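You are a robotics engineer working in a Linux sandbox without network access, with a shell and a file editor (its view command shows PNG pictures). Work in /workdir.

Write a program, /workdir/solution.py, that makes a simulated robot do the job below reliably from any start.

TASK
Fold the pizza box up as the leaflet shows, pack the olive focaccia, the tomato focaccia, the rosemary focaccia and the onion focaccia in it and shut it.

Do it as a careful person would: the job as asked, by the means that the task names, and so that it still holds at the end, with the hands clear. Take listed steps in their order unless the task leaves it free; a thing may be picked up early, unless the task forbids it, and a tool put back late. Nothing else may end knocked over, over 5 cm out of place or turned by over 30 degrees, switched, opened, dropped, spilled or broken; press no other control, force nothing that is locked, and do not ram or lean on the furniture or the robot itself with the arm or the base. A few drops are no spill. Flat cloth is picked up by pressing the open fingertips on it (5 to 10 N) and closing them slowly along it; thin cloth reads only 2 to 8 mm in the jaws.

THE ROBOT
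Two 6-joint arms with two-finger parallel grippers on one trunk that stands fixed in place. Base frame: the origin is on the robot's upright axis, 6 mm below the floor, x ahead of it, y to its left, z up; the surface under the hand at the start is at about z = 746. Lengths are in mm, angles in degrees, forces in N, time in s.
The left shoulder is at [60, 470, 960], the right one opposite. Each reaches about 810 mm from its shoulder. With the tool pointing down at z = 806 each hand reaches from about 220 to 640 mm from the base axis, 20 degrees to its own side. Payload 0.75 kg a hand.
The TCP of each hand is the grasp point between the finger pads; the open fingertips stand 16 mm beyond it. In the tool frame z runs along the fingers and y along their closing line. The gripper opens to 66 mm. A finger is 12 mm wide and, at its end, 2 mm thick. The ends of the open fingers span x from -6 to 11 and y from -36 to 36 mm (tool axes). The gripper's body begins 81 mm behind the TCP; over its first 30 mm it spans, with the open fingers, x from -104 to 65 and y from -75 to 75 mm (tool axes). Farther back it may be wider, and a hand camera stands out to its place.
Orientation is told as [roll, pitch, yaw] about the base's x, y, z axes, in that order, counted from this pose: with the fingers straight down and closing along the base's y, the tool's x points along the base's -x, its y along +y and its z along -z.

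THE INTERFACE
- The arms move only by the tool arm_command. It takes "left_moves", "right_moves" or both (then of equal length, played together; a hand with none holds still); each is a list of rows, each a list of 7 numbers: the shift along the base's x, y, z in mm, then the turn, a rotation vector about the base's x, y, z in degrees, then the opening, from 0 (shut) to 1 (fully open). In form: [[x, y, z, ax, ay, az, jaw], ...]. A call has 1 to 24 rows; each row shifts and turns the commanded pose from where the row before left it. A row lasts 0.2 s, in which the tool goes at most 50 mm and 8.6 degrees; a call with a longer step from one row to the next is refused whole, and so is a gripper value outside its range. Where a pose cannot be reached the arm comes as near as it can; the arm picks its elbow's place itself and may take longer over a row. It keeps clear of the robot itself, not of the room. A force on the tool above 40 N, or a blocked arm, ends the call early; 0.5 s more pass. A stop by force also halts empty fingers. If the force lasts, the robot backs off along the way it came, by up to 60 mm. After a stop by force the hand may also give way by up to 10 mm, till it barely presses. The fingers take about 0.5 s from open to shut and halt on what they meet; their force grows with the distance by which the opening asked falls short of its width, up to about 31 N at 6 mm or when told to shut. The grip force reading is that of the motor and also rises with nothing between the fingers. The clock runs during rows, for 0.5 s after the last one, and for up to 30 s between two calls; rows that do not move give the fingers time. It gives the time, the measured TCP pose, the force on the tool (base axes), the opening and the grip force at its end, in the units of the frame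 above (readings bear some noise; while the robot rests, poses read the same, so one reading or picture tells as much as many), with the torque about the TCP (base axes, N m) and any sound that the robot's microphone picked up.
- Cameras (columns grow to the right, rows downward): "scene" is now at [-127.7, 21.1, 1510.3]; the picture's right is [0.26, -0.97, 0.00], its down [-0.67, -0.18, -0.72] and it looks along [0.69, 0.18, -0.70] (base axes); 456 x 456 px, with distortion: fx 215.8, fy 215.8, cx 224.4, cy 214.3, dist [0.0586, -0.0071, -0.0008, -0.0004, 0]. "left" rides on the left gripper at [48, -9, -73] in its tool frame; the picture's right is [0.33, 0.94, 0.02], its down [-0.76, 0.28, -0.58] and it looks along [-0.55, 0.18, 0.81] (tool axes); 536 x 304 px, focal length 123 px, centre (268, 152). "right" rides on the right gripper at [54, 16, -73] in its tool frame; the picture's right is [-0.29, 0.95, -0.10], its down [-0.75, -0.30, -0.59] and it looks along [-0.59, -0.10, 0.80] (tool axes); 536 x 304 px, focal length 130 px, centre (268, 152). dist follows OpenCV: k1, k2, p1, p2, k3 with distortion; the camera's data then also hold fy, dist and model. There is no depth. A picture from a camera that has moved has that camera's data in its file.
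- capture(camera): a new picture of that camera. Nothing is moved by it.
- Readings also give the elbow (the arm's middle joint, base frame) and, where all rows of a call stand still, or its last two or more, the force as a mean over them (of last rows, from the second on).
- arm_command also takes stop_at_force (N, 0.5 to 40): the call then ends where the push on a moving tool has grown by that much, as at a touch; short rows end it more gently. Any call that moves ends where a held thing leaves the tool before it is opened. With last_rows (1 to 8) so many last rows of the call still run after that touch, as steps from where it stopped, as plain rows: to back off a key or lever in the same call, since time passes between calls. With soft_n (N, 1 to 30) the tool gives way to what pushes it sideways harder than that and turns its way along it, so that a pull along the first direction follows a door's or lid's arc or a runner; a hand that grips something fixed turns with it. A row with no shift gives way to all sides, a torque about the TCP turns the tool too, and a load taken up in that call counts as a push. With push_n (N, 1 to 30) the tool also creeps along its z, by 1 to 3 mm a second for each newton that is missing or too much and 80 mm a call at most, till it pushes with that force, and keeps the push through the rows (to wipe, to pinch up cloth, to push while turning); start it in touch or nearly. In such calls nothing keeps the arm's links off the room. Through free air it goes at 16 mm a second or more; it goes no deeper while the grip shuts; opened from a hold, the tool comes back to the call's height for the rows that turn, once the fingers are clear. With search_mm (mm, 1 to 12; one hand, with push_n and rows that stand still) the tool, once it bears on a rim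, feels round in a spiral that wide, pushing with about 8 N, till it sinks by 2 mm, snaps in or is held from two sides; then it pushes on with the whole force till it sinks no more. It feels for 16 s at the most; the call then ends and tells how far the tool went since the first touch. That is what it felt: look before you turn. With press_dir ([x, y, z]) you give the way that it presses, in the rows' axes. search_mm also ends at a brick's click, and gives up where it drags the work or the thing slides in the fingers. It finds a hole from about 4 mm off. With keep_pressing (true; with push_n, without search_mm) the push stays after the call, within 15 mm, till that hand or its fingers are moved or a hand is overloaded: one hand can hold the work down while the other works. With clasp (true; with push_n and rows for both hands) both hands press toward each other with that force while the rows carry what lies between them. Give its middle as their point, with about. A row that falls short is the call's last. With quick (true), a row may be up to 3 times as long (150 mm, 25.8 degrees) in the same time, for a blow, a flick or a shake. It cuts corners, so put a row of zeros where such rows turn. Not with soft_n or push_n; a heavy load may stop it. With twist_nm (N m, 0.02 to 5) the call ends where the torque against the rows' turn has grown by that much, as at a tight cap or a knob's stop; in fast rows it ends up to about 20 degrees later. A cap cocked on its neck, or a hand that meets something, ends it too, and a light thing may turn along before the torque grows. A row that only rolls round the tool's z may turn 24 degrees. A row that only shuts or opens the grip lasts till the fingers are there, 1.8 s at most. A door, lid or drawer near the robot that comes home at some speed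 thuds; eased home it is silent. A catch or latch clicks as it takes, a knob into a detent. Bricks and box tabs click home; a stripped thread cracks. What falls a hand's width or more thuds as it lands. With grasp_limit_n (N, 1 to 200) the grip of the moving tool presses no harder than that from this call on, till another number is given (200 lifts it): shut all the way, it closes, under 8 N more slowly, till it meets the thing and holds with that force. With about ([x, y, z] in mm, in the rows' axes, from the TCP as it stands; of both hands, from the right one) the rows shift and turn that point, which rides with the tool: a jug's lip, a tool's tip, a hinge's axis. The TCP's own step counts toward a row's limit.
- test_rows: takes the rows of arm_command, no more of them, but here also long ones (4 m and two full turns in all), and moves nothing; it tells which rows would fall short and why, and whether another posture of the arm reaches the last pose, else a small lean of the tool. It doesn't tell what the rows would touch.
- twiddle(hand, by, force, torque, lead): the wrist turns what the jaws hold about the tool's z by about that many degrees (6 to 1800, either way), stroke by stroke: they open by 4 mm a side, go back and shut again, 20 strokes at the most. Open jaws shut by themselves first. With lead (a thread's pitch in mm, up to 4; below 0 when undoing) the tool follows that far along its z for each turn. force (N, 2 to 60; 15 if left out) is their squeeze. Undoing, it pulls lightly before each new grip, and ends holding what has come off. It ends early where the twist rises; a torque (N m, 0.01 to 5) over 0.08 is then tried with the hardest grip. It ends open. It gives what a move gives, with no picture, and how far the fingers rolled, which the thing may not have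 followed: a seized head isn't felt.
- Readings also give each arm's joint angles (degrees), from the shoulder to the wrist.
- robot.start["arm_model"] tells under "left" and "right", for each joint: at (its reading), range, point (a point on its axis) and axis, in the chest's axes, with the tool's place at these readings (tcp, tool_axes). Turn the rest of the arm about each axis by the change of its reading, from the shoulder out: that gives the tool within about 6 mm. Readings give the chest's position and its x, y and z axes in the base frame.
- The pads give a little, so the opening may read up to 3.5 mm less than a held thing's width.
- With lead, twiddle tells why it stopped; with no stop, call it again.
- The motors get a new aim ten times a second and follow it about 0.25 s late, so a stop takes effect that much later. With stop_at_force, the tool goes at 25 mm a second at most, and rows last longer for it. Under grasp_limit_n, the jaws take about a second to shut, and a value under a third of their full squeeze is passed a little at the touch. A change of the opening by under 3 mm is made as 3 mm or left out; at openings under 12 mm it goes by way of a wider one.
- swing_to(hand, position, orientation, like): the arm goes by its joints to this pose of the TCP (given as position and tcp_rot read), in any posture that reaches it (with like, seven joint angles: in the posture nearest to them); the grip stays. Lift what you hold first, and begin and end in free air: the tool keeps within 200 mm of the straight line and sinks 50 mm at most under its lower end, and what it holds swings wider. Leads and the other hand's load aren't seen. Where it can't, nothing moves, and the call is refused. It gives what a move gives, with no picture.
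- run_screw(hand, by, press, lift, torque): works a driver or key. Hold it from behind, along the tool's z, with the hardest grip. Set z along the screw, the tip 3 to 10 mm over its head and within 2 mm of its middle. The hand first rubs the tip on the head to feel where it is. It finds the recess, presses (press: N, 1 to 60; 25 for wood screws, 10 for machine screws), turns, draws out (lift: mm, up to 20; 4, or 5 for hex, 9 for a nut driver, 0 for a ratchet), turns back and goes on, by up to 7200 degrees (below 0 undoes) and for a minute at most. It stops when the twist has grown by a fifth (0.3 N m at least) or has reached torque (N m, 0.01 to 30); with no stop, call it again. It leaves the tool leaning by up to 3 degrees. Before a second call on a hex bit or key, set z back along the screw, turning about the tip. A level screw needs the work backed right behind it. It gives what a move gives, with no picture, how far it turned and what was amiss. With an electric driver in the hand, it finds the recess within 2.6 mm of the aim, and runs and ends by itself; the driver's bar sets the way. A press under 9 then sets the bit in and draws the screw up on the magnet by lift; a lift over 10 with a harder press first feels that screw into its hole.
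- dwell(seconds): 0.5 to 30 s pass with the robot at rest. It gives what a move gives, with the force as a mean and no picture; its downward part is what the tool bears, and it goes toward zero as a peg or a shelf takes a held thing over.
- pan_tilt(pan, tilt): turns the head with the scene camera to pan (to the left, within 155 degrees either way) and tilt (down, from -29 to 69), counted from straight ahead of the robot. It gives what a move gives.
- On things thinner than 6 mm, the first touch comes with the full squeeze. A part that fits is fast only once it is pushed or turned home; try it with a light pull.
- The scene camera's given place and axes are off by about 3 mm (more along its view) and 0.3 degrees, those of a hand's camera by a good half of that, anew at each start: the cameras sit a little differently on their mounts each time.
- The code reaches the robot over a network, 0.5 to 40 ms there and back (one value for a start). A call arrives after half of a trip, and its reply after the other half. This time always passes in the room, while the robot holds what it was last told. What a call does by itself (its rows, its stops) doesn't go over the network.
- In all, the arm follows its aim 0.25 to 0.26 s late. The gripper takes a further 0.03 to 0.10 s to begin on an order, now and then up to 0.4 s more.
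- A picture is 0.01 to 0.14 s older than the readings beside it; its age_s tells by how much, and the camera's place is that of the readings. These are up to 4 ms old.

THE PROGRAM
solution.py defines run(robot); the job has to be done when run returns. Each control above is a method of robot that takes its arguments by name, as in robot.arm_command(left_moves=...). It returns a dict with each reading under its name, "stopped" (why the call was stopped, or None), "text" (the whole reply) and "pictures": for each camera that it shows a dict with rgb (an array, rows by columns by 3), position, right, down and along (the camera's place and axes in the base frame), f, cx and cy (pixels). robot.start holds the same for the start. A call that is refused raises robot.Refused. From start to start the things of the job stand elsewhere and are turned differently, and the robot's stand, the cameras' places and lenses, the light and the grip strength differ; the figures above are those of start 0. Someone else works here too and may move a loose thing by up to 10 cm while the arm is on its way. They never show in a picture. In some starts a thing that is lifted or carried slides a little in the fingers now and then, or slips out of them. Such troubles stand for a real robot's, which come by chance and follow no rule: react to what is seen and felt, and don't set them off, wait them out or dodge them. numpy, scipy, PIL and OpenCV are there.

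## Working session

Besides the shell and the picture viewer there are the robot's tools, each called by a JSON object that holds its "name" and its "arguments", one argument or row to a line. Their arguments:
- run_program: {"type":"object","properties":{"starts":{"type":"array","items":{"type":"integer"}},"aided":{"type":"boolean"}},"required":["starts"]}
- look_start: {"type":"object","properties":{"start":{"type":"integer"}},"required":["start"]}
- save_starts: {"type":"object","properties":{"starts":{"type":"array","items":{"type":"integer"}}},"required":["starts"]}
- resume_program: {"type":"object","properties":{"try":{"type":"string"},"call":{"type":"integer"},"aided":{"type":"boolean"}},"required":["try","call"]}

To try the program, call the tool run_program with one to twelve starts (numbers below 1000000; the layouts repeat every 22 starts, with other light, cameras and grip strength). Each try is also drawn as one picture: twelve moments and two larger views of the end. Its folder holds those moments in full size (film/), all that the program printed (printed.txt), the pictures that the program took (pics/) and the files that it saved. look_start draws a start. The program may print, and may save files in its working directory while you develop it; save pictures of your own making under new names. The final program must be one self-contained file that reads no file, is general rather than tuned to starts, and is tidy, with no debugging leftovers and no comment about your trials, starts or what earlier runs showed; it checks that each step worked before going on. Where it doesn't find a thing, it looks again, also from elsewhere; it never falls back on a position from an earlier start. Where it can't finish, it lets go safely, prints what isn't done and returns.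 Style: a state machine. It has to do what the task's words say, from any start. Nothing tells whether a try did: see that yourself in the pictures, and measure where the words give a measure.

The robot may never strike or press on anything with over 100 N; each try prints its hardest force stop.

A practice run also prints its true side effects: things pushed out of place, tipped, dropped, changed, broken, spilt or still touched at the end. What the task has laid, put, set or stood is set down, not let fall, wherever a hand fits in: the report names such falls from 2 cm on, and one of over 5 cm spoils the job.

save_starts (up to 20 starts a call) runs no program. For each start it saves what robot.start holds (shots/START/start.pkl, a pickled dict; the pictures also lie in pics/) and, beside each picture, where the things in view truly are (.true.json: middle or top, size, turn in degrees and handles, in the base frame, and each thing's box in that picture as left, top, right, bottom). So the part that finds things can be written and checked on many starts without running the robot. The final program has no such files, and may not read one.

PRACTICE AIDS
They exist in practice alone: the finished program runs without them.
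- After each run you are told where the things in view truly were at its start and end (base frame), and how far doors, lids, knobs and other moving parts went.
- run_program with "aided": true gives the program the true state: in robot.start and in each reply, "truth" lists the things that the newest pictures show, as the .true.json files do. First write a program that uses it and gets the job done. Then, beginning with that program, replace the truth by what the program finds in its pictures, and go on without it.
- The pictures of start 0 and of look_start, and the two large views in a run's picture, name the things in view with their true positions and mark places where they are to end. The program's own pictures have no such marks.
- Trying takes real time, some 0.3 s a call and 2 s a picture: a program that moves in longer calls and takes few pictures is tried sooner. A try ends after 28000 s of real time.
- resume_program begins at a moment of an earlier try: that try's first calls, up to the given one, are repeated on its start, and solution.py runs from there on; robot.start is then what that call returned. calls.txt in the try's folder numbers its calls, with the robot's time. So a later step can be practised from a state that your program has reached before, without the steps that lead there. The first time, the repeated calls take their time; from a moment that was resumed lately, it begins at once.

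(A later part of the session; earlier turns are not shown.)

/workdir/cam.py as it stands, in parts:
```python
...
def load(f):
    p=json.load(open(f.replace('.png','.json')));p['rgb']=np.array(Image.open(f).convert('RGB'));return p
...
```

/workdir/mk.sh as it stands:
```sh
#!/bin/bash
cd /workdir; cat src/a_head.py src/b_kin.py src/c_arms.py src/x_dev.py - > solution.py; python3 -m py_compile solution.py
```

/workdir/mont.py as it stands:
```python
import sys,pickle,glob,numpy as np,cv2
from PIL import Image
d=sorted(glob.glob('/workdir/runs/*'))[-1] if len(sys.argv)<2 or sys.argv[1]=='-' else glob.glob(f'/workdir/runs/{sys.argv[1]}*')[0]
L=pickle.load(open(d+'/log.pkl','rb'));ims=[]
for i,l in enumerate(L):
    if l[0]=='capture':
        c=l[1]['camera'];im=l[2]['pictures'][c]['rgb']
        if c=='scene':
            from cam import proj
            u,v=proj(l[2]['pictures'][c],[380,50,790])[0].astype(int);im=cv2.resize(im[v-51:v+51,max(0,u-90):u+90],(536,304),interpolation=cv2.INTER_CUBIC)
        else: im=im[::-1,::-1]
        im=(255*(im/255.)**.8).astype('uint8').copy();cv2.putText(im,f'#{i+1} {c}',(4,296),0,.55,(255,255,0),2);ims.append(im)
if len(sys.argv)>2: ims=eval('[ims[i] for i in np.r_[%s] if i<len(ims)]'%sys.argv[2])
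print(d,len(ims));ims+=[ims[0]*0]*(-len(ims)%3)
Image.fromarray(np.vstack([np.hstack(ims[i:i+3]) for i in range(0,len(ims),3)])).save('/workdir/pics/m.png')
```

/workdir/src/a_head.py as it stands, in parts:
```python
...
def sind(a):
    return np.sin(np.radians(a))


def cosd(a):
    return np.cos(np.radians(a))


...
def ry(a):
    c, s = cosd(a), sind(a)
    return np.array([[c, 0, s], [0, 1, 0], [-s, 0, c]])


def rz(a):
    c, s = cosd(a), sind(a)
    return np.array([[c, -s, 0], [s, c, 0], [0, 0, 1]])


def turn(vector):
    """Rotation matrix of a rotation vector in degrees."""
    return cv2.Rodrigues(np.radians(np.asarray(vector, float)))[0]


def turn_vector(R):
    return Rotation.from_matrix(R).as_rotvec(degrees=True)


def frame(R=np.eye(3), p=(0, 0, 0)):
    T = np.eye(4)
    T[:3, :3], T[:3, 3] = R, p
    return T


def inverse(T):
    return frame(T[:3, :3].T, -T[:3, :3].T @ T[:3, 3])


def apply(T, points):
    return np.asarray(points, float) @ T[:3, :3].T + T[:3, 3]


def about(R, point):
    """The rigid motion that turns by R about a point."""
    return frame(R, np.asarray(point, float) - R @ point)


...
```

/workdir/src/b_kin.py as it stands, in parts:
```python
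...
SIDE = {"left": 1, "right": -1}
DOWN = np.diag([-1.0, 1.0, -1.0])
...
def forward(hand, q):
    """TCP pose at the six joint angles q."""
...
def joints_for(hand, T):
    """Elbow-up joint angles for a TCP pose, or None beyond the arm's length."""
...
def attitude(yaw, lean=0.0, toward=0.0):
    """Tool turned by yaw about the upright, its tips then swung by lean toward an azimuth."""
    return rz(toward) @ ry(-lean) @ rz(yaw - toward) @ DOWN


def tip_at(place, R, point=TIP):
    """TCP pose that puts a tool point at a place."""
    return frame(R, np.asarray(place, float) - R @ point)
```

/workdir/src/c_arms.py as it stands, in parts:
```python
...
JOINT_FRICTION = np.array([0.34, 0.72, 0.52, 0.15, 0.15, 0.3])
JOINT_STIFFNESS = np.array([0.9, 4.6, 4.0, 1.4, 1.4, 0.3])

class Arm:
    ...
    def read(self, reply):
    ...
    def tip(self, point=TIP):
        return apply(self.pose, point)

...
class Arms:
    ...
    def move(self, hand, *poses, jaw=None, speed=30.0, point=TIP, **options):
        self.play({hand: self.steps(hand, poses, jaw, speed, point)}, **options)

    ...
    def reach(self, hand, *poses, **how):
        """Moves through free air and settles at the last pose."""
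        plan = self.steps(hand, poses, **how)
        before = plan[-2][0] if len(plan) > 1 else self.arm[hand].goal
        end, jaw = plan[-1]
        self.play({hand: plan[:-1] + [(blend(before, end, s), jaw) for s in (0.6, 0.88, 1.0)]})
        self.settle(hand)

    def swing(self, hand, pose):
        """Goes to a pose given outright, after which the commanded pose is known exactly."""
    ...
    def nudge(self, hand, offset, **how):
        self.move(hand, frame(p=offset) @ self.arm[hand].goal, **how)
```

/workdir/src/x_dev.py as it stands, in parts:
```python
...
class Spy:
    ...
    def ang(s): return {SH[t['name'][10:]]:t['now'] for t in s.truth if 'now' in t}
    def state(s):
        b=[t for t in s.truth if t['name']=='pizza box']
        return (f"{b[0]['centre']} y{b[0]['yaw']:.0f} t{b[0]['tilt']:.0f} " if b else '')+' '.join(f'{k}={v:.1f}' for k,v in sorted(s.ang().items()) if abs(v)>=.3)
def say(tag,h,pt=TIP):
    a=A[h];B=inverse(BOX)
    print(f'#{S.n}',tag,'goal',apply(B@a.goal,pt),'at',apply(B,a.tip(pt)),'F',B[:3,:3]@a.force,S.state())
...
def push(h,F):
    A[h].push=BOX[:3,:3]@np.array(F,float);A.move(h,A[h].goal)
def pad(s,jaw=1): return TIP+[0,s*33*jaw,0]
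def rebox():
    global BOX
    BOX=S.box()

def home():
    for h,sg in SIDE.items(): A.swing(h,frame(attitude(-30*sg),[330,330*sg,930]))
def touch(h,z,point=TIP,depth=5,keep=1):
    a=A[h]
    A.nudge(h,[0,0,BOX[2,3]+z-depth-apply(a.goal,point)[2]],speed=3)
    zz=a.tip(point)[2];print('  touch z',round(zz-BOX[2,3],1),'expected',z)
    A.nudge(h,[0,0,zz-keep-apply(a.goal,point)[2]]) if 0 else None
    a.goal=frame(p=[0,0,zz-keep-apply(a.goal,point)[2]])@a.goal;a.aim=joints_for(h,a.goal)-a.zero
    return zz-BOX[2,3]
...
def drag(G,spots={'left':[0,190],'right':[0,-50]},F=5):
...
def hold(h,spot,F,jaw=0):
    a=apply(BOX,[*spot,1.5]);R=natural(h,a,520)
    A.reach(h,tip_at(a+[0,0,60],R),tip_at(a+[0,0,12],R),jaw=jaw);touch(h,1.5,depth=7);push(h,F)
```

{"name": "run_program", "arguments": {
  "starts": [20],
  "aided": true
}}

```text
start 20: the program ran to its end; ended at 58 s after 47 calls; force stops 0; side effects: focaccia box is still touched; picture: runs/020_start20/film.png
truly, at the start (base frame, mm): pizza box middle [388.0, 48.0, 737.0], turned -1.0 degrees; olive focaccia middle [294.0, -323.0, 758.0], turned -96.0 degrees; pizza box inside top [388.0, 49.0, 738.0], turned -1.0 degrees; tomato focaccia middle [346.0, -236.0, 758.0], turned -102.0 degrees; rosemary focaccia middle [368.0, -342.0, 758.0], turned 90.0 degrees; onion focaccia middle [452.0, -270.0, 758.0], turned -172.0 degrees; pizza box front wall middle [386.0, -58.0, 737.0], turned to -0.0 degrees (shut 90.0, open 0.0); pizza box wall top middle [385.0, -86.0, 737.0], turned to -0.0 degrees (shut 90.0, open 0.0); pizza box left side middle [262.0, 50.0, 737.0], turned to 0.0 degrees (shut 90.0, open 0.0); pizza box left front ear middle [260.0, -57.0, 737.0], turned to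 -0.0 degrees (shut 90.0, open 0.0); pizza box inner wall middle [385.0, -112.0, 737.0], turned to -0.0 degrees (shut 90.0, open 0.0); pizza box back wall middle [390.0, 153.0, 737.0], turned to -0.0 degrees (shut 90.0, open 0.0); pizza box right side middle [513.0, 45.0, 737.0], turned to 0.0 degrees (shut 90.0, open 0.0); pizza box right front ear middle [511.0, -62.0, 737.0], turned to -0.0 degrees (shut 90.0, open 0.0); serving board middle [365.0, -292.0, 742.0], turned -119.0 degrees; pizza box left back ear middle [264.0, 155.0, 737.0], turned to 0.0 degrees (shut 90.0, open 0.0)
truly, at the end (base frame, mm): pizza box middle [385.0, 119.0, 737.0], turned 3.0 degrees; olive focaccia middle [294.0, -323.0, 758.0], turned -96.0 degrees; pizza box inside top [385.0, 121.0, 738.0], turned 3.0 degrees; tomato focaccia middle [346.0, -236.0, 758.0], turned -102.0 degrees; rosemary focaccia middle [368.0, -342.0, 758.0], turned 90.0 degrees; pizza box right side middle [511.0, 125.0, 737.0], turned to 0.1 degrees (shut 90.0, open 0.0); pizza box right back ear middle [505.0, 230.0, 737.0], turned to 0.0 degrees (shut 90.0, open 0.0); pizza box front wall middle [390.0, 13.0, 737.0], turned to 0.0 degrees (shut 90.0, open 0.0); pizza box right front ear middle [516.0, 18.0, 737.0], turned to 0.0 degrees (shut 90.0, open 0.0); pizza box wall top middle [392.0, -14.0, 737.0], turned to -0.0 degrees (shut 90.0, open 0.0); pizza box back wall middle [380.0, 225.0, 737.0], turned to 0.0 degrees (shut 90.0, open 0.0); pizza box inner wall middle [393.0, -41.0, 737.0], turned to -0.0 degrees (shut 90.0, open 0.0); pizza box left side middle [260.0, 113.0, 737.0], turned to 0.0 degrees (shut 90.0, open 0.0); pizza box right lid wing middle [490.0, 334.0, 737.0], turned to 0.0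 degrees (shut 90.0, open 0.0); pizza box left front ear middle [265.0, 5.0, 737.0], turned to 0.0 degrees (shut 90.0, open 0.0); pizza box left back ear middle [255.0, 218.0, 737.0], turned to 0.0 degrees (shut 90.0, open 0.0)
truly, parts that move: pizza box front wall turns from 90 (shut) to 0 (open) degrees: -0 at the start, -0 to -0 on the way, 0 at the end; pizza box wall top turns from 90 (shut) to 0 (open) degrees: -0 at the start, -0 to -0 on the way, -0 at the end; pizza box left side turns from 90 (shut) to 0 (open) degrees: 0 at the start, 0 to 0 on the way, 0 at the end; pizza box left front ear turns from 90 (shut) to 0 (open) degrees: -0 at the start, -0 to -0 on the way, 0 at the end; pizza box inner wall turns from 90 (shut) to 0 (open) degrees: -0 at the start, -0 to -0 on the way, -0 at the end; pizza box back wall turns from 90 (shut) to 0 (open) degrees: -0 at the start, -0 to -0 on the way, 0 at the end; pizza box right side turns from 90 (shut) to 0 (open) degrees: 0 at the start, 0 to 0.8 on the way, 0.1 at the end; pizza box right front ear turns from 90 (shut) to 0 (open) degrees: -0 at the start, -0 to -0 on the way, 0 at the end
  touch z -2.1 expected 1.5
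  touch z 8.8 expected 1.5
drag [404.0, 115.0, 737.0] y0 t0 
drag [403.0, 128.0, 737.0] y0 t0 
  touch z 11.9 expected 1.5
#22 hold goal [ 20.  -10.   10.9] at [ 46.  -19.7  11.5] F [ 2.3  2.8 16.9] [403.0, 128.0, 737.0] y0 t0 
CALL 22
  touch z -4.6 expected 0
8 9 4 dz12.5 x124.1 e0.7 F-3,-1 | dz8.2 x119.2 e0.7 F4,-2 | dz14.0 x117.6 e0.7 F6,-1 | dz21.0 x114.9 e0.7 F5,-2 | dz24.3 x113.4 e0.7 F6,-1 [397.0, 125.0, 737.0] y2 t0 RS=0.8
[397.0, 125.0, 737.0] y2 t0 RS=0.8
  touch z -5.7 expected 0
8 12 4 dz7.8 x113.1 e0.6 F0,-1 | dz6.8 x108.5 e0.1 F5,-3 | dz12.0 x107.2 e0.1 F6,-2 | dz18.0 x104.1 e0.1 F5,-1 | dz23.0 x102.0 e0.1 F6,-2 [385.0, 119.0, 737.0] y3 t0 
[385.0, 119.0, 737.0] y3 t0
```

```bash
cd /workdir && cat > stiff.py <<'E'
exec(open('src/a_head.py').read()+open('src/b_kin.py').read())
import pickle,glob
np.set_printoptions(precision=2,suppress=True,linewidth=200)
D={h:[] for h in SIDE}
for d in sorted(glob.glob('runs/0[012]*')):
    try: L=pickle.load(open(d+'/log.pkl','rb'))
    except Exception: continue
    C={}
    for l in L:
        if not isinstance(l[1],dict): continue
        n,kw,o=l[:3]
        if n=='swing_to': C[kw['hand']]=frame(Rotation.from_euler('xyz',kw['orientation'],degrees=True).as_matrix()@DOWN,kw['position'])
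        if n!='arm_command': continue
        if o['stopped'] or any('reach' in k for k in o): C={};continue
        for h in C:
            for r in kw.get(h+'_moves',[]): C[h]=frame(turn(r[3:6])@C[h][:3,:3],C[h][:3,3]+r[:3])
            T=frame(Rotation.from_euler('xyz',o[h+'_tcp_rot'],degrees=True).as_matrix()@DOWN,o[h+'_position']);q=joints_for(h,T);qc=joints_for(h,C[h])
            if q is None or qc is None: continue
            tau=[]
            for e in np.eye(6):
                T2=forward(h,q+e*.0573);tau.append(-((T2[:3,3]-T[:3,3])@o[h+'_force']+turn_vector(T2[:3,:3]@T[:3,:3].T)/.0573@o[h+'_torque']))
            D[h].append(np.r_[q,qc-q,tau])
for h in D:
    X=np.array(D[h]);print(h,len(X));q=X[:,:6]
    for j in range(6):
        M=np.c_[X[:,12+j],np.ones(len(X))]
        if j in(1,2): M=np.c_[M,sind(q[:,1]+11),sind(q[:,1]+q[:,2])]
        s=least_squares(lambda c:M@c-X[:,6+j],np.zeros(M.shape[1]),loss='soft_l1',f_scale=.1)
        print(j,'k',round(1/s.x[0],2),s.x[1:],'res',np.median(abs(s.fun)).round(2),'tau rng',np.percentile(X[:,12+j],[2,98]))
E
python3 stiff.py
```

```text
left 535
0 k 1.48 [0.1] res 0.22 tau rng [-0.55  2.28]
1 k 3.09 [ 0.42 -1.41 -1.13] res 0.3 tau rng [-0.87  8.57]
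2 k 3.76 [-0.58  0.59 -0.32] res 0.2 tau rng [-1.46  5.1 ]
3 k 1.8 [0.07] res 0.21 tau rng [-0.79  0.69]
4 k 2.87 [-0.06] res 0.21 tau rng [-1.37  2.71]
5 k 0.37 [0.02] res 0.23 tau rng [-0.17  0.08]
right 319
0 k 1.25 [0.12] res 0.2 tau rng [-1.13  1.8 ]
1 k 4.61 [ 0.1  -0.95 -0.39] res 0.37 tau rng [-1.53 13.41]
2 k 3.02 [-0.04 -0.75 -0.01] res 0.14 tau rng [-1.74  8.18]
3 k 1.77 [0.04] res 0.11 tau rng [-0.63  0.46]
4 k 2.37 [-0.09] res 0.2 tau rng [-1.97  3.23]
5 k 0.47 [-0.04] res 0.18 tau rng [-0.28  0.06]
```

```bash
cd /workdir && cat >> stiff.py <<'E'
print('reverse')
for h in D:
    X=np.array(D[h]);q=X[:,:6]
    key=np.round(X[:,:12]*[1,1,1,1,1,1,3,3,3,3,3,3]);_,inv,cnt=np.unique(key,axis=0,return_inverse=True,return_counts=True)
    Y=np.array([X[inv==i].mean(0) for i in np.where(cnt>=4)[0]])
    for y,c in zip(Y,cnt[cnt>=4]):
        if abs(y[13])>3: print(h,c,y[:6].round(0),y[6:12],y[12:])
    for j in range(6):
        M=np.c_[X[:,6+j],np.ones(len(X))]
        s=np.linalg.lstsq(M,X[:,12+j],rcond=None)[0];print(j,s,end=' ')
    print()
E
python3 stiff.py | sed -n '/reverse/,$p'
```

```text
reverse
left 6 [ 34.  36. 102.  32.  29. -69.] [ 0.25  1.46  0.61 -0.68  0.66 -0.25] [ 0.85  8.23  5.29 -0.81  0.76 -0.2 ]
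left 12 [ 34.  36. 102.  32.  29. -69.] [ 0.27  1.47  0.59 -0.73  0.63 -0.09] [ 0.79  8.45  4.99 -0.77  0.51 -0.17]
left 5 [ 35.  32. 108.   3.  39.   0.] [ 0.14  0.35  0.11  0.08 -0.64 -0.07] [-0.12  5.26  1.21 -0.11 -0.85 -0.03]
left 4 [ 37.  40.  97.  47.  23. -73.] [ 0.45  0.15  0.47  0.65  0.28 -0.53] [ 0.25  4.09  2.7  -0.27  0.53  0.06]
left 7 [ 37.  40.  97.  47.  23. -72.] [ 0.29 -0.13  0.13 -0.27  0.04 -0.07] [ 0.28  3.87  2.16 -0.28  0.33 -0.02]
left 12 [ 37.  40.  97.  48.  23. -73.] [ 0.28  0.1   0.48  0.27  0.28 -0.31] [ 0.24  4.55  2.95 -0.34  0.53  0.03]
left 6 [ 37.  40.  97.  48.  23. -73.] [ 0.48  0.14  0.49  0.59  0.16 -0.46] [ 0.38  4.13  2.61 -0.25  0.5   0.05]
left 5 [ 37.  40.  97.  48.  23. -73.] [ 0.27  0.06  0.52  0.22  0.19 -0.36] [ 0.01  4.93  3.18 -0.42  0.49  0.  ]
left 14 [ 37.  40.  97.  48.  23. -72.] [ 0.31 -0.13  0.09 -0.59  0.08  0.26] [ 0.27  3.7   2.23 -0.29  0.39 -0.02]
left 11 [ 42.  35. 109.  58.  15. -80.] [-0.07  1.28  0.92  1.48  0.28 -1.79] [ 0.2   7.82  4.17 -0.38  0.34  0.02]
left 28 [ 42.  35. 109.  58.  15. -80.] [-0.1   1.27  0.95  1.58  0.33 -1.9 ] [ 0.22  8.04  4.58 -0.41  0.46  0.03]
0 [0.97 0.01] 1 [2.02 3.27] 2 [2.31 1.45] 3 [ 0.04 -0.02] 4 [1.26 0.31] 5 [0.01 0.01] 
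right 6 [56. 60. 65.  1.  7.  3.] [-0.    1.69  1.85 -0.09  1.43  0.11] [-0.02 13.19  8.08 -0.1   3.15 -0.07]
right 11 [56. 60. 65.  1.  7.  3.] [-0.    1.61  1.94 -0.06  1.53  0.09] [-0.04 13.09  8.02 -0.07  3.16 -0.05]
right 4 [56. 60. 65.  1.  7.  3.] [-0.    1.59  1.91  0.34  1.68 -0.43] [-0.49 13.25  8.13 -0.01  3.21  0.01]
0 [ 0.84 -0.03] 1 [2.81 3.08] 2 [2.45 1.36] 3 [ 0.29 -0.04] 4 [1.47 0.1 ] 5 [ 0.08 -0.01] 
```

```bash
cd /workdir && sed -i 's/\[0.9, 4.6, 4.0, 1.4, 1.4, 0.3\]/[0.9, 4.5, 3.6, 1.4, 1.8, 0.3]/' src/c_arms.py && ./mk.sh <<'E'
def trial():
    global BOX
    home();S.capture(camera='scene');rebox()
    drag(frame(rz(0),[400,90,BOX[2,3]]))
    hold('right',[40,-40],[0,0,-18],1);say('hold','right');print('CALL',S.n)
    h='left';pt=pad(1);X=124
    for rep in range(3):
        rebox();A[h].push*=0
        Q=lambda p:BOX@tip_at(p,attitude(0,12,-90),pt)
        A.reach(h,Q([130,140,50]),Q([130,140,6]),jaw=1)
        z=touch(h,0,pt,9)
        A.move(h,Q([130,130,z-1.5]),speed=2)
        push(h,[0,-3,-1]);out=[];S.capture(camera=h)
        for th in (12,22,32,42):
            A.move(h,Q([130,77+54*cosd(th),z+54*sind(th)]),speed=3);p=apply(inverse(BOX),A[h].tip(pt))
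            out.append(f"{p} e{S.ang()['rbe']:.1f} F{A[h].force[1]:.0f}")
        print(' | '.join(out))
        A[h].push*=0;A.move(h,Q([130,150,20]));print(S.state())
        if S.ang()['rbe']>8: break
    rebox();Q=lambda p:BOX@tip_at(p,attitude(0,45,-90),pt)
    A.reach(h,Q([138,145,30]),Q([138,140,8]));z=touch(h,0,pt,6);S.capture(camera=h)
    A.move(h,Q([138,135,z+1]),Q([138,100,z+1]),Q([138,78,z-.5]),speed=4);say('under',h,pt);S.capture(camera=h)
    for th in (15,30,45,60):
        A.move(h,Q([101.5+37*cosd(th),76,z+37*sind(th)+2]),speed=3);say(th,h,pt)
    S.capture(camera=h)
    A.move(h,Q([165,100,z+15]),Q([165,110,60]),speed=8);print(S.state());print('CALL',S.n)
    if S.ang()['RS']<8: return
    Q=lambda p:BOX@tip_at(p,attitude(-90,0,180),pt)
    rebox();A.reach(h,Q([155,50,70]));A.reach(h,Q([155,50,10]));z=-4
    for x,zz in((120,25),(110,28),(103,30),(95,30),(87,28),(80,24)):
        A.move(h,Q([135,50,z+15]),Q([x,50,z+zz]),speed=5);a=S.ang()['RS'];f=A[h].force
        A.move(h,Q([140,50,z+15]),speed=8);b=S.ang()['RS'];S.dwell(seconds=5);print(x,zz,'held',a,'free',b,S.ang()['RS'],f)
    S.capture(camera=h);S.dwell(seconds=30);print(S.state())
E
```

```text
(no output)
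```

{"name": "run_program", "arguments": {
  "starts": [20],
  "aided": true
}}

```text
start 20: the program ran to its end; ended at 63 s after 47 calls; force stops 0; side effects: focaccia box is still touched; picture: runs/021_start20/film.png
truly, at the start (base frame, mm): pizza box middle [388.0, 48.0, 737.0], turned -1.0 degrees; olive focaccia middle [294.0, -323.0, 758.0], turned -96.0 degrees; pizza box inside top [388.0, 49.0, 738.0], turned -1.0 degrees; tomato focaccia middle [346.0, -236.0, 758.0], turned -102.0 degrees; rosemary focaccia middle [368.0, -342.0, 758.0], turned 90.0 degrees; onion focaccia middle [452.0, -270.0, 758.0], turned -172.0 degrees; pizza box front wall middle [386.0, -58.0, 737.0], turned to -0.0 degrees (shut 90.0, open 0.0); pizza box wall top middle [385.0, -86.0, 737.0], turned to -0.0 degrees (shut 90.0, open 0.0); pizza box left side middle [262.0, 50.0, 737.0], turned to 0.0 degrees (shut 90.0, open 0.0); pizza box left front ear middle [260.0, -57.0, 737.0], turned to -0.0 degrees (shut 90.0, open 0.0); pizza box inner wall middle [385.0, -112.0, 737.0], turned to -0.0 degrees (shut 90.0, open 0.0); pizza box back wall middle [390.0, 153.0, 737.0], turned to -0.0 degrees (shut 90.0, open 0.0); pizza box right side middle [513.0, 45.0, 737.0], turned to 0.0 degrees (shut 90.0, open 0.0); pizza box right front ear middle [511.0, -62.0, 737.0], turned to -0.0 degrees (shut 90.0, open 0.0); serving board middle [365.0, -292.0, 742.0], turned -119.0 degrees; pizza box left back ear middle [264.0, 155.0, 737.0], turned to 0.0 degrees (shut 90.0, open 0.0)
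truly, at the end (base frame, mm): pizza box middle [406.0, 93.0, 737.0], turned 0.0 degrees; olive focaccia middle [294.0, -323.0, 758.0], turned -96.0 degrees; pizza box inside top [406.0, 95.0, 738.0], turned 0.0 degrees; tomato focaccia middle [346.0, -236.0, 758.0], turned -102.0 degrees; rosemary focaccia middle [368.0, -342.0, 758.0], turned 90.0 degrees; onion focaccia middle [452.0, -270.0, 758.0], turned -172.0 degrees; pizza box front wall middle [407.0, -12.0, 737.0], turned to 0.1 degrees (shut 90.0, open 0.0); pizza box right back ear middle [531.0, 190.0, 757.0], turned to 49.5 degrees (shut 90.0, open 0.0); pizza box wall top middle [407.0, -40.0, 737.0], turned to -0.0 degrees (shut 90.0, open 0.0); pizza box right side middle [532.0, 94.0, 737.0], turned to -0.0 degrees (shut 90.0, open 0.0); pizza box right front ear middle [532.0, -13.0, 737.0], turned to 0.0 degrees (shut 90.0, open 0.0); pizza box inner wall middle [407.0, -67.0, 737.0], turned to -0.0 degrees (shut 90.0, open 0.0); pizza box right lid wing middle [520.0, 304.0, 737.0], turned to 0.0 degrees (shut 90.0, open 0.0); pizza box back wall middle [406.0, 199.0, 737.0], turned to 0.0 degrees (shut 90.0, open 0.0); pizza box left side middle [281.0, 93.0, 737.0], turned to 0.0 degrees (shut 90.0, open 0.0); pizza box left front ear middle [281.0, -15.0, 737.0], turned to 0.1 degrees (shut 90.0, open 0.0)
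truly, parts that move: pizza box front wall turns from 90 (shut) to 0 (open) degrees: -0 at the start, -0 to 0.1 on the way, 0.1 at the end; pizza box wall top turns from 90 (shut) to 0 (open) degrees: -0 at the start, -0 to -0 on the way, -0 at the end; pizza box left side turns from 90 (shut) to 0 (open) degrees: 0 at the start, 0 to 0 on the way, 0 at the end; pizza box left front ear turns from 90 (shut) to 0 (open) degrees: -0 at the start, -0 to 0.1 on the way, 0.1 at the end; pizza box inner wall turns from 90 (shut) to 0 (open) degrees: -0 at the start, -0 to -0 on the way, -0 at the end; pizza box back wall turns from 90 (shut) to 0 (open) degrees: -0 at the start, -0.1 to -0 on the way, 0 at the end; pizza box right side turns from 90 (shut) to 0 (open) degrees: 0 at the start, 0 to 9.1 on the way, -0 at the end; pizza box right front ear turns from 90 (shut) to 0 (open) degrees: -0 at the start, -0 to -0 on the way, 0 at the end
  touch z -1.8 expected 1.5
  touch z 7.6 expected 1.5
drag [399.0, 78.0, 737.0] y0 t0 
drag [402.0, 88.0, 737.0] y0 t0 
  touch z 9.9 expected 1.5
#24 hold goal [ 40.  -40.    8.9] at [ 43.5 -33.9   9.8] F [ 4.4  4.2 15.7] [407.0, 95.0, 737.0] y1 t0 
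CALL 24
  touch z -5.2 expected 0
[132.4 135.    3.8] e9.1 F2 | [132.3 132.6  13.3] e19.2 F6 | [132.6 129.7  20.8] e27.4 F6 | [132.8 121.8  32.1] e41.4 F5
[406.0, 94.0, 737.0] y0 t0 rbe=16.1
  touch z -3.7 expected 0
#40 under goal [138.   78.   -4.2] at [141.8  84.8  -3.4] F [-7.   4.7  3.9] [406.0, 94.0, 737.0] y0 t0 RS=1.5 rbe=39.2
#42 15 goal [137.2  76.    7.9] at [139.1  84.5  -0.9] F [ 5.6 -0.1 -5.8] [406.0, 94.0, 737.0] y0 t0 RS=5.6 rbe=41.6
#43 30 goal [133.5  76.   16.8] at [134.3  87.3   5.4] F [ 7.2 -0.  -7.1] [406.0, 94.0, 737.0] y0 t0 RS=9.1 rbe=48.0
#44 45 goal [127.7  76.   24.5] at [129.   81.8  20.7] F [ 4.6  0.8 -2.4] [406.0, 94.0, 737.0] y0 t0 RS=1.2 rbe=93.2
#45 60 goal [120.   76.   30.3] at [120.7  79.3  26.7] F [ 3.5  0.3 -1.8] [406.0, 93.0, 737.0] y0 t0 RS=1.2 rbe=97.3
[406.0, 93.0, 737.0] y0 t0 rbe=49.5
CALL 47
```

```bash
cd /workdir && python3 mont.py
```

```text
/workdir/runs/021_start20 5
```

View /workdir/pics/m.png

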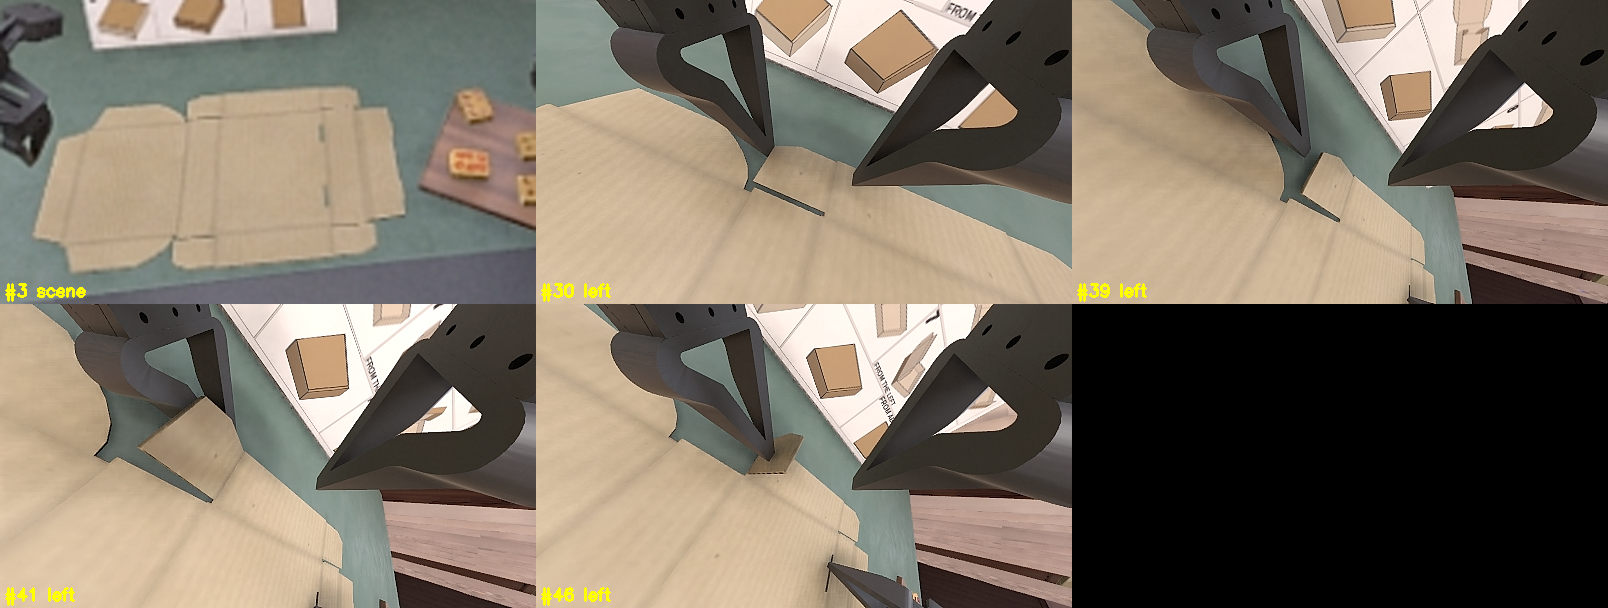

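```bash
cd /workdir && ./mk.sh <<'E'
def trial():
    global BOX
    h='left';A.swing(h,A[h].reading);pt=pad(1);z=-4
    S.capture(camera='scene');rebox()
    Q=lambda p:BOX@tip_at(p,attitude(0,15,-90),pt)
    arc=lambda th,r=40:Q([125,78+r*cosd(th)+2*sind(th),z+1.5+r*sind(th)-2*cosd(th)])
    A.reach(h,Q([125,130,60]),arc(30))
    for th,t in((97,0),(97,20),(120,0),(120,10),(140,0),(160,0),(175,0),(175,10)):
        A.move(h,*[arc(a) for a in np.linspace(30,th,8)],speed=8)
        o=S.dwell(seconds=max(1,t));a=S.ang()['rbe'];f=o.get('left_mean force',o['left_force'])
        A.move(h,*[arc(a) for a in np.linspace(th,30,8)],speed=8);b=S.ang()['rbe'];S.dwell(seconds=10);print(th,t,'held',a,'free',b,S.ang()['rbe'],f)
    S.dwell(seconds=30);print(S.state());S.capture(camera=h)
    A.nudge(h,[0,0,60]);rebox();e=S.ang()['rbe'];print('CALL',S.n)
    Q=lambda p:BOX@tip_at(p,attitude(0,0,-90),[0,0,8])
    y=78+38*cosd(e)
    A.reach(h,Q([135,y,80]),Q([135,y,36]),jaw=.4);A.move(h,A[h].goal,jaw=0);S.dwell(seconds=.5);print(S.last['left_grip_width'])
    for th in (15,30,45,60,75,90):
        A.move(h,Q([101.5+33.5*cosd(th)-38*sind(th),y,33.5*sind(th)+38*cosd(th)-2]),speed=3);say(th,h)
    S.capture(camera=h);A.move(h,A[h].goal,jaw=.4);print(S.state());S.capture(camera=h)
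E
```

```text
(no output)
```

{"name": "resume_program", "arguments": {
  "try": "021_start20",
  "call": 47,
  "aided": true
}}

```text
start 20: the program ran to its end; ended at 299 s after 54 calls; force stops 0; side effects: focaccia box is still touched; picture: runs/022_start20/film.png
truly, at the start (base frame, mm): pizza box middle [388.0, 48.0, 737.0], turned -1.0 degrees; olive focaccia middle [294.0, -323.0, 758.0], turned -96.0 degrees; pizza box inside top [388.0, 49.0, 738.0], turned -1.0 degrees; tomato focaccia middle [346.0, -236.0, 758.0], turned -102.0 degrees; rosemary focaccia middle [368.0, -342.0, 758.0], turned 90.0 degrees; onion focaccia middle [452.0, -270.0, 758.0], turned -172.0 degrees; pizza box front wall middle [386.0, -58.0, 737.0], turned to -0.0 degrees (shut 90.0, open 0.0); pizza box wall top middle [385.0, -86.0, 737.0], turned to -0.0 degrees (shut 90.0, open 0.0); pizza box left side middle [262.0, 50.0, 737.0], turned to 0.0 degrees (shut 90.0, open 0.0); pizza box left front ear middle [260.0, -57.0, 737.0], turned to -0.0 degrees (shut 90.0, open 0.0); pizza box inner wall middle [385.0, -112.0, 737.0], turned to -0.0 degrees (shut 90.0, open 0.0); pizza box back wall middle [390.0, 153.0, 737.0], turned to -0.0 degrees (shut 90.0, open 0.0); pizza box right side middle [513.0, 45.0, 737.0], turned to 0.0 degrees (shut 90.0, open 0.0); pizza box right front ear middle [511.0, -62.0, 737.0], turned to -0.0 degrees (shut 90.0, open 0.0); serving board middle [365.0, -292.0, 742.0], turned -119.0 degrees; pizza box left back ear middle [264.0, 155.0, 737.0], turned to 0.0 degrees (shut 90.0, open 0.0)
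truly, at the end (base frame, mm): pizza box middle [410.0, 91.0, 737.0], turned -3.0 degrees; olive focaccia middle [294.0, -323.0, 758.0], turned -96.0 degrees; pizza box inside top [410.0, 93.0, 738.0], turned -3.0 degrees; tomato focaccia middle [346.0, -236.0, 758.0], turned -102.0 degrees; rosemary focaccia middle [368.0, -342.0, 758.0], turned 90.0 degrees; onion focaccia middle [452.0, -270.0, 758.0], turned -172.0 degrees; pizza box right back ear middle [539.0, 167.0, 764.0], turned to 83.7 degrees (shut 90.0, open 0.0); pizza box front wall middle [405.0, -14.0, 737.0], turned to 0.0 degrees (shut 90.0, open 0.0); pizza box back wall middle [415.0, 197.0, 737.0], turned to 0.0 degrees (shut 90.0, open 0.0); pizza box wall top middle [404.0, -42.0, 737.0], turned to -0.0 degrees (shut 90.0, open 0.0); pizza box right side middle [535.0, 86.0, 737.0], turned to 0.0 degrees (shut 90.0, open 0.0); pizza box right front ear middle [530.0, -22.0, 737.0], turned to 0.1 degrees (shut 90.0, open 0.0); pizza box inner wall middle [403.0, -68.0, 737.0], turned to -0.0 degrees (shut 90.0, open 0.0); pizza box lid middle [419.0, 298.0, 737.0], turned to -0.0 degrees (shut 90.0, open 0.0); pizza box right lid wing middle [535.0, 295.0, 737.0], turned to 0.0 degrees (shut 90.0, open 0.0); pizza box left side middle [284.0, 97.0, 737.0], turned to 0.0 degrees (shut 90.0, open 0.0)
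truly, parts that move: pizza box front wall turns from 90 (shut) to 0 (open) degrees: -0 at the start, -0 to 0.1 on the way, 0 at the end; pizza box wall top turns from 90 (shut) to 0 (open) degrees: -0 at the start, -0 to -0 on the way, -0 at the end; pizza box left side turns from 90 (shut) to 0 (open) degrees: 0 at the start, 0 to 0 on the way, 0 at the end; pizza box left front ear turns from 90 (shut) to 0 (open) degrees: -0 at the start, -0 to 0.1 on the way, 0 at the end; pizza box inner wall turns from 90 (shut) to 0 (open) degrees: -0 at the start, -0 to -0 on the way, -0 at the end; pizza box back wall turns from 90 (shut) to 0 (open) degrees: -0 at the start, -0.1 to -0 on the way, 0 at the end; pizza box right side turns from 90 (shut) to 0 (open) degrees: 0 at the start, 0 to 9.1 on the way, 0 at the end; pizza box right front ear turns from 90 (shut) to 0 (open) degrees: -0 at the start, -0 to 0.1 on the way, 0.1 at the end
97 0 held 108.8 free 24.7 22.8 [0.35, 0.62, 6.98]
97 20 held 111.6 free 65.6 65.6 [-0.16, 0.51, 6.52]
120 0 held 130.6 free 73.2 73.2 [-4.72, 3.59, 0.95]
120 10 held 130.2 free 76.7 76.7 [-4.57, 3.71, 0.7]
140 0 held 148.1 free 84.5 84.5 [-4.56, 3.8, 0.56]
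160 0 held 163.1 free 92.9 92.9 [-4.68, 3.97, 1.55]
175 0 held 172.0 free 99.6 99.6 [-4.44, 3.57, 2.22]
175 10 held 172.0 free 103.7 103.7 [-5.11, 4.34, 2.84]
[410.0, 91.0, 737.0] y-3 t0 rbe=103.7
CALL 40
0.0
#46 15 goal [123.5  69.   34.4] at [122.   67.1  31. ] F [ 5.3 -3.4 -1.9] [410.0, 91.0, 737.0] y-3 t0 rbe=83.7
#47 30 goal [111.   69.   38.7] at [108.8  66.3  35.9] F [ 6.  -3.1 -1.5] [410.0, 91.0, 737.0] y-3 t0 rbe=83.7
#48 45 goal [97.8 69.  39.6] at [94.3 67.3 37.2] F [ 4.8 -2.7 -1.7] [410.0, 91.0, 737.0] y-3 t0 rbe=83.7
#49 60 goal [84.8 69.  37. ] at [81.7 67.  33.4] F [ 5.3 -2.9 -1.2] [410.0, 91.0, 737.0] y-3 t0 rbe=83.7
#50 75 goal [73.  69.  31.2] at [70.7 67.9 28.2] F [ 4.1 -2.7 -0.9] [410.0, 91.0, 737.0] y-3 t0 rbe=83.7
#51 90 goal [63.  69.  22.5] at [60.1 67.  18.5] F [ 4.3 -2.2 -1. ] [410.0, 91.0, 737.0] y-3 t0 rbe=83.7
[410.0, 91.0, 737.0] y-3 t0 rbe=83.7
```

```bash
cd /workdir && ./mk.sh <<'E'
def trial():
    global BOX
    h='left';A.swing(h,A[h].reading);pt=pad(1);z=-4
    S.capture(camera='scene');rebox()
    Q=lambda p:BOX@tip_at(p,attitude(0,15,-90),pt)
    arc=lambda th,r=40:Q([125,78+r*cosd(th)+2*sind(th),z+1.5+r*sind(th)-2*cosd(th)])
    A.reach(h,Q([125,140,60]),Q([125,140,20]))
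    A.move(h,*[arc(a) for a in np.linspace(30,142,8)],speed=8);S.dwell(seconds=3)
    A.move(h,*[arc(a) for a in np.linspace(142,60,8)],speed=8)
    A.nudge(h,[0,0,50]);rebox();e=S.ang()['rbe'];print('CALL',S.n,e)
    Q=lambda p:BOX@tip_at(p,attitude(0,0,-90),[0,0,8])
    y=78+38*cosd(e)
    A.reach(h,Q([132,y,80]),Q([132,y,34]),jaw=.7);S.capture(camera=h);A.move(h,A[h].goal,jaw=0);S.dwell(seconds=.5);print(S.last['left_grip_width'],S.last['left_grip_force']);S.capture(camera=h)
    for th in (10,20,30,45,60,75,90):
        A.move(h,Q([101.5+30.5*cosd(th)-36*sind(th),y,30.5*sind(th)+36*cosd(th)-2]),speed=3);say(th,h)
        if th==30: S.capture(camera=h)
    S.capture(camera=h);A.move(h,A[h].goal,jaw=.4);print(S.state());S.capture(camera=h)
E
```

```text
(no output)
```

{"name": "resume_program", "arguments": {
  "try": "021_start20",
  "call": 47,
  "aided": true
}}

```text
start 20: the program ran to its end; ended at 97 s after 27 calls; force stops 0; side effects: focaccia box is still touched; focaccia box right back ear is still touched; picture: runs/023_start20/film.png
truly, at the start (base frame, mm): pizza box middle [388.0, 48.0, 737.0], turned -1.0 degrees; olive focaccia middle [294.0, -323.0, 758.0], turned -96.0 degrees; pizza box inside top [388.0, 49.0, 738.0], turned -1.0 degrees; tomato focaccia middle [346.0, -236.0, 758.0], turned -102.0 degrees; rosemary focaccia middle [368.0, -342.0, 758.0], turned 90.0 degrees; onion focaccia middle [452.0, -270.0, 758.0], turned -172.0 degrees; pizza box front wall middle [386.0, -58.0, 737.0], turned to -0.0 degrees (shut 90.0, open 0.0); pizza box wall top middle [385.0, -86.0, 737.0], turned to -0.0 degrees (shut 90.0, open 0.0); pizza box left side middle [262.0, 50.0, 737.0], turned to 0.0 degrees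 (shut 90.0, open 0.0); pizza box left front ear middle [260.0, -57.0, 737.0], turned to -0.0 degrees (shut 90.0, open 0.0); pizza box inner wall middle [385.0, -112.0, 737.0], turned to -0.0 degrees (shut 90.0, open 0.0); pizza box back wall middle [390.0, 153.0, 737.0], turned to -0.0 degrees (shut 90.0, open 0.0); pizza box right side middle [513.0, 45.0, 737.0], turned to 0.0 degrees (shut 90.0, open 0.0); pizza box right front ear middle [511.0, -62.0, 737.0], turned to -0.0 degrees (shut 90.0, open 0.0); serving board middle [365.0, -292.0, 742.0], turned -119.0 degrees; pizza box left back ear middle [264.0, 155.0, 737.0], turned to 0.0 degrees (shut 90.0, open 0.0)
truly, at the end (base frame, mm): pizza box middle [387.0, 98.0, 737.0], turned 9.0 degrees; olive focaccia middle [294.0, -323.0, 758.0], turned -96.0 degrees; pizza box inside top [386.0, 100.0, 738.0], turned 9.0 degrees; tomato focaccia middle [346.0, -236.0, 758.0], turned -102.0 degrees; rosemary focaccia middle [368.0, -342.0, 758.0], turned 90.0 degrees; onion focaccia middle [452.0, -270.0, 758.0], turned -172.0 degrees; pizza box right back ear middle [499.0, 190.0, 764.0], turned to 98.1 degrees (shut 90.0, open 0.0); pizza box front wall middle [402.0, -6.0, 737.0], turned to 0.0 degrees (shut 90.0, open 0.0); pizza box right side middle [511.0, 117.0, 737.0], turned to 0.6 degrees (shut 90.0, open 0.0); pizza box wall top middle [406.0, -33.0, 737.0], turned to -0.0 degrees (shut 90.0, open 0.0); pizza box right front ear middle [527.0, 11.0, 737.0], turned to 0.0 degrees (shut 90.0, open 0.0); pizza box back wall middle [371.0, 203.0, 737.0], turned to 0.0 degrees (shut 90.0, open 0.0); pizza box inner wall middle [410.0, -60.0, 737.0], turned to -0.0 degrees (shut 90.0, open 0.0); pizza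 box right lid wing middle [470.0, 322.0, 737.0], turned to 0.0 degrees (shut 90.0, open 0.0); pizza box left side middle [262.0, 80.0, 737.0], turned to 0.0 degrees (shut 90.0, open 0.0); pizza box left front ear middle [279.0, -27.0, 737.0], turned to 0.1 degrees (shut 90.0, open 0.0)
truly, parts that move: pizza box front wall turns from 90 (shut) to 0 (open) degrees: -0 at the start, -0 to 0.1 on the way, 0 at the end; pizza box wall top turns from 90 (shut) to 0 (open) degrees: -0 at the start, -0 to -0 on the way, -0 at the end; pizza box left side turns from 90 (shut) to 0 (open) degrees: 0 at the start, 0 to 0 on the way, 0 at the end; pizza box left front ear turns from 90 (shut) to 0 (open) degrees: -0 at the start, -0 to 0.1 on the way, 0.1 at the end; pizza box inner wall turns from 90 (shut) to 0 (open) degrees: -0 at the start, -0 to -0 on the way, -0 at the end; pizza box back wall turns from 90 (shut) to 0 (open) degrees: -0 at the start, -0.1 to -0 on the way, 0 at the end; pizza box right side turns from 90 (shut) to 0 (open) degrees: 0 at the start, 0 to 10.3 on the way, 0.6 at the end; pizza box right front ear turns from 90 (shut) to 0 (open) degrees: -0 at the start, -0 to -0 on the way, 0 at the end
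CALL 9 79.7
1.8 32.9
#17 10 goal [124.8  84.8  29.7] at [127.9  87.   26.1] F [ 8.5 -5.5 -3.7] [403.0, 94.0, 737.0] y2 t0 RS=0.3 rbe=89.5
#18 20 goal [117.3  84.8  33.3] at [122.7  90.7  26.3] F [11.3 -4.  -4.9] [400.0, 95.0, 737.0] y3 t0 RS=0.8 rbe=89.7
#19 30 goal [109.4  84.8  35.4] at [116.7  94.2  28. ] F [10.4 -4.6 -4.3] [398.0, 97.0, 737.0] y4 t0 RS=3.1 rbe=89.5
#21 45 goal [97.1 84.8 36. ] at [109.4  97.9  30.3] F [11.7 -3.7 -7.4] [395.0, 98.0, 737.0] y5 t0 RS=7.0 rbe=89.4
#22 60 goal [85.1 84.8 33.4] at [101.  102.3  30.9] F [12.6 -1.9 -5.6] [390.0, 99.0, 737.0] y7 t0 RS=8.1 rbe=89.5
#23 75 goal [74.1 84.8 27.8] at [ 96.6 103.9  31.2] F [13.4 -1.1 -2. ] [388.0, 99.0, 737.0] y8 t0 RS=9.0 rbe=89.1
#24 90 goal [65.  84.8 19.5] at [ 94.3 104.6  31.9] F [15.1 -0.5  2.9] [387.0, 98.0, 737.0] y8 t0 RS=10.3 rbe=88.4
[387.0, 98.0, 737.0] y9 t0 RS=0.6 rbe=98.1
```

```bash
cd /workdir && python3 mont.py - 1:4
```

```text
/workdir/runs/023_start20 3
```

View /workdir/pics/m.png

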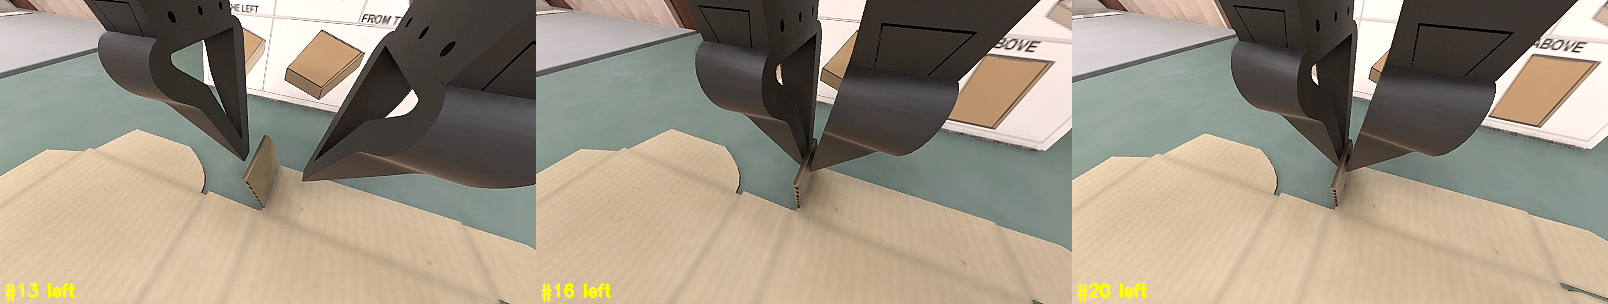

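```bash
cd /workdir && ./mk.sh <<'E'
def trial():
    global BOX
    h='left';A.swing(h,A[h].reading);pt=pad(1);z=-4
    S.capture(camera='scene');S.capture(camera=h);rebox();e=S.ang()['rbe']
    Q=lambda p:BOX@tip_at(p,attitude(0,0,-90),[0,0,8])
    A.reach(h,Q([134,82,80]),Q([134,82,30]),jaw=.7);A.move(h,A[h].goal,jaw=0);S.dwell(seconds=.5)
    G=A[h].goal
    for th in (10,20,30,40,50):
        A.move(h,BOX@about(ry(-th),[101.5,0,0])@inverse(BOX)@G,speed=3);say(th,h);print('    tq',S.last['left_torque'])
    S.capture(camera=h);A.move(h,A[h].goal,jaw=.6);print(S.state());A.move(h,A[h].goal@frame(p=[0,0,-50]))
    Q=lambda p:BOX@tip_at(p,attitude(-90,0,180),pt)
    rebox();A.reach(h,Q([150,50,90]),jaw=1);A.reach(h,Q([155,20,80]),Q([155,20,8]));print('CALL',S.n)
    for x,zz in((125,25),(110,34),(100,38),(88,36),(76,30),(66,22),(60,12)):
        A.move(h,Q([135,20,z+15]),*([Q([100,20,z+38])] if x<95 else []),Q([x,20,z+zz]),speed=5);o=S.dwell(seconds=2);say('held',h,pt)
        A.move(h,*([Q([100,20,z+38])] if x<95 else []),Q([140,20,z+15]),speed=8);print('   free',S.ang()['RS'])
    S.capture(camera=h);print(S.state())
E
```

```text
(no output)
```

```bash
cd /workdir && sed -n '44,60p' runs/023*/calls.txt | cut -c1-100
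```

```text
44 58.6 s arm_command
45 59.9 s arm_command
46 59.9 s capture
47 63.3 s arm_command
48 64.0 s swing_to
49 64.0 s capture
50 66.3 s arm_command
51 67.2 s arm_command
52 68.0 s arm_command
53 72.1 s arm_command
54 75.6 s dwell
55 79.1 s arm_command
56 80.0 s arm_command
57 81.9 s arm_command
58 82.6 s arm_command
59 83.3 s arm_command
60 83.3 s capture
```

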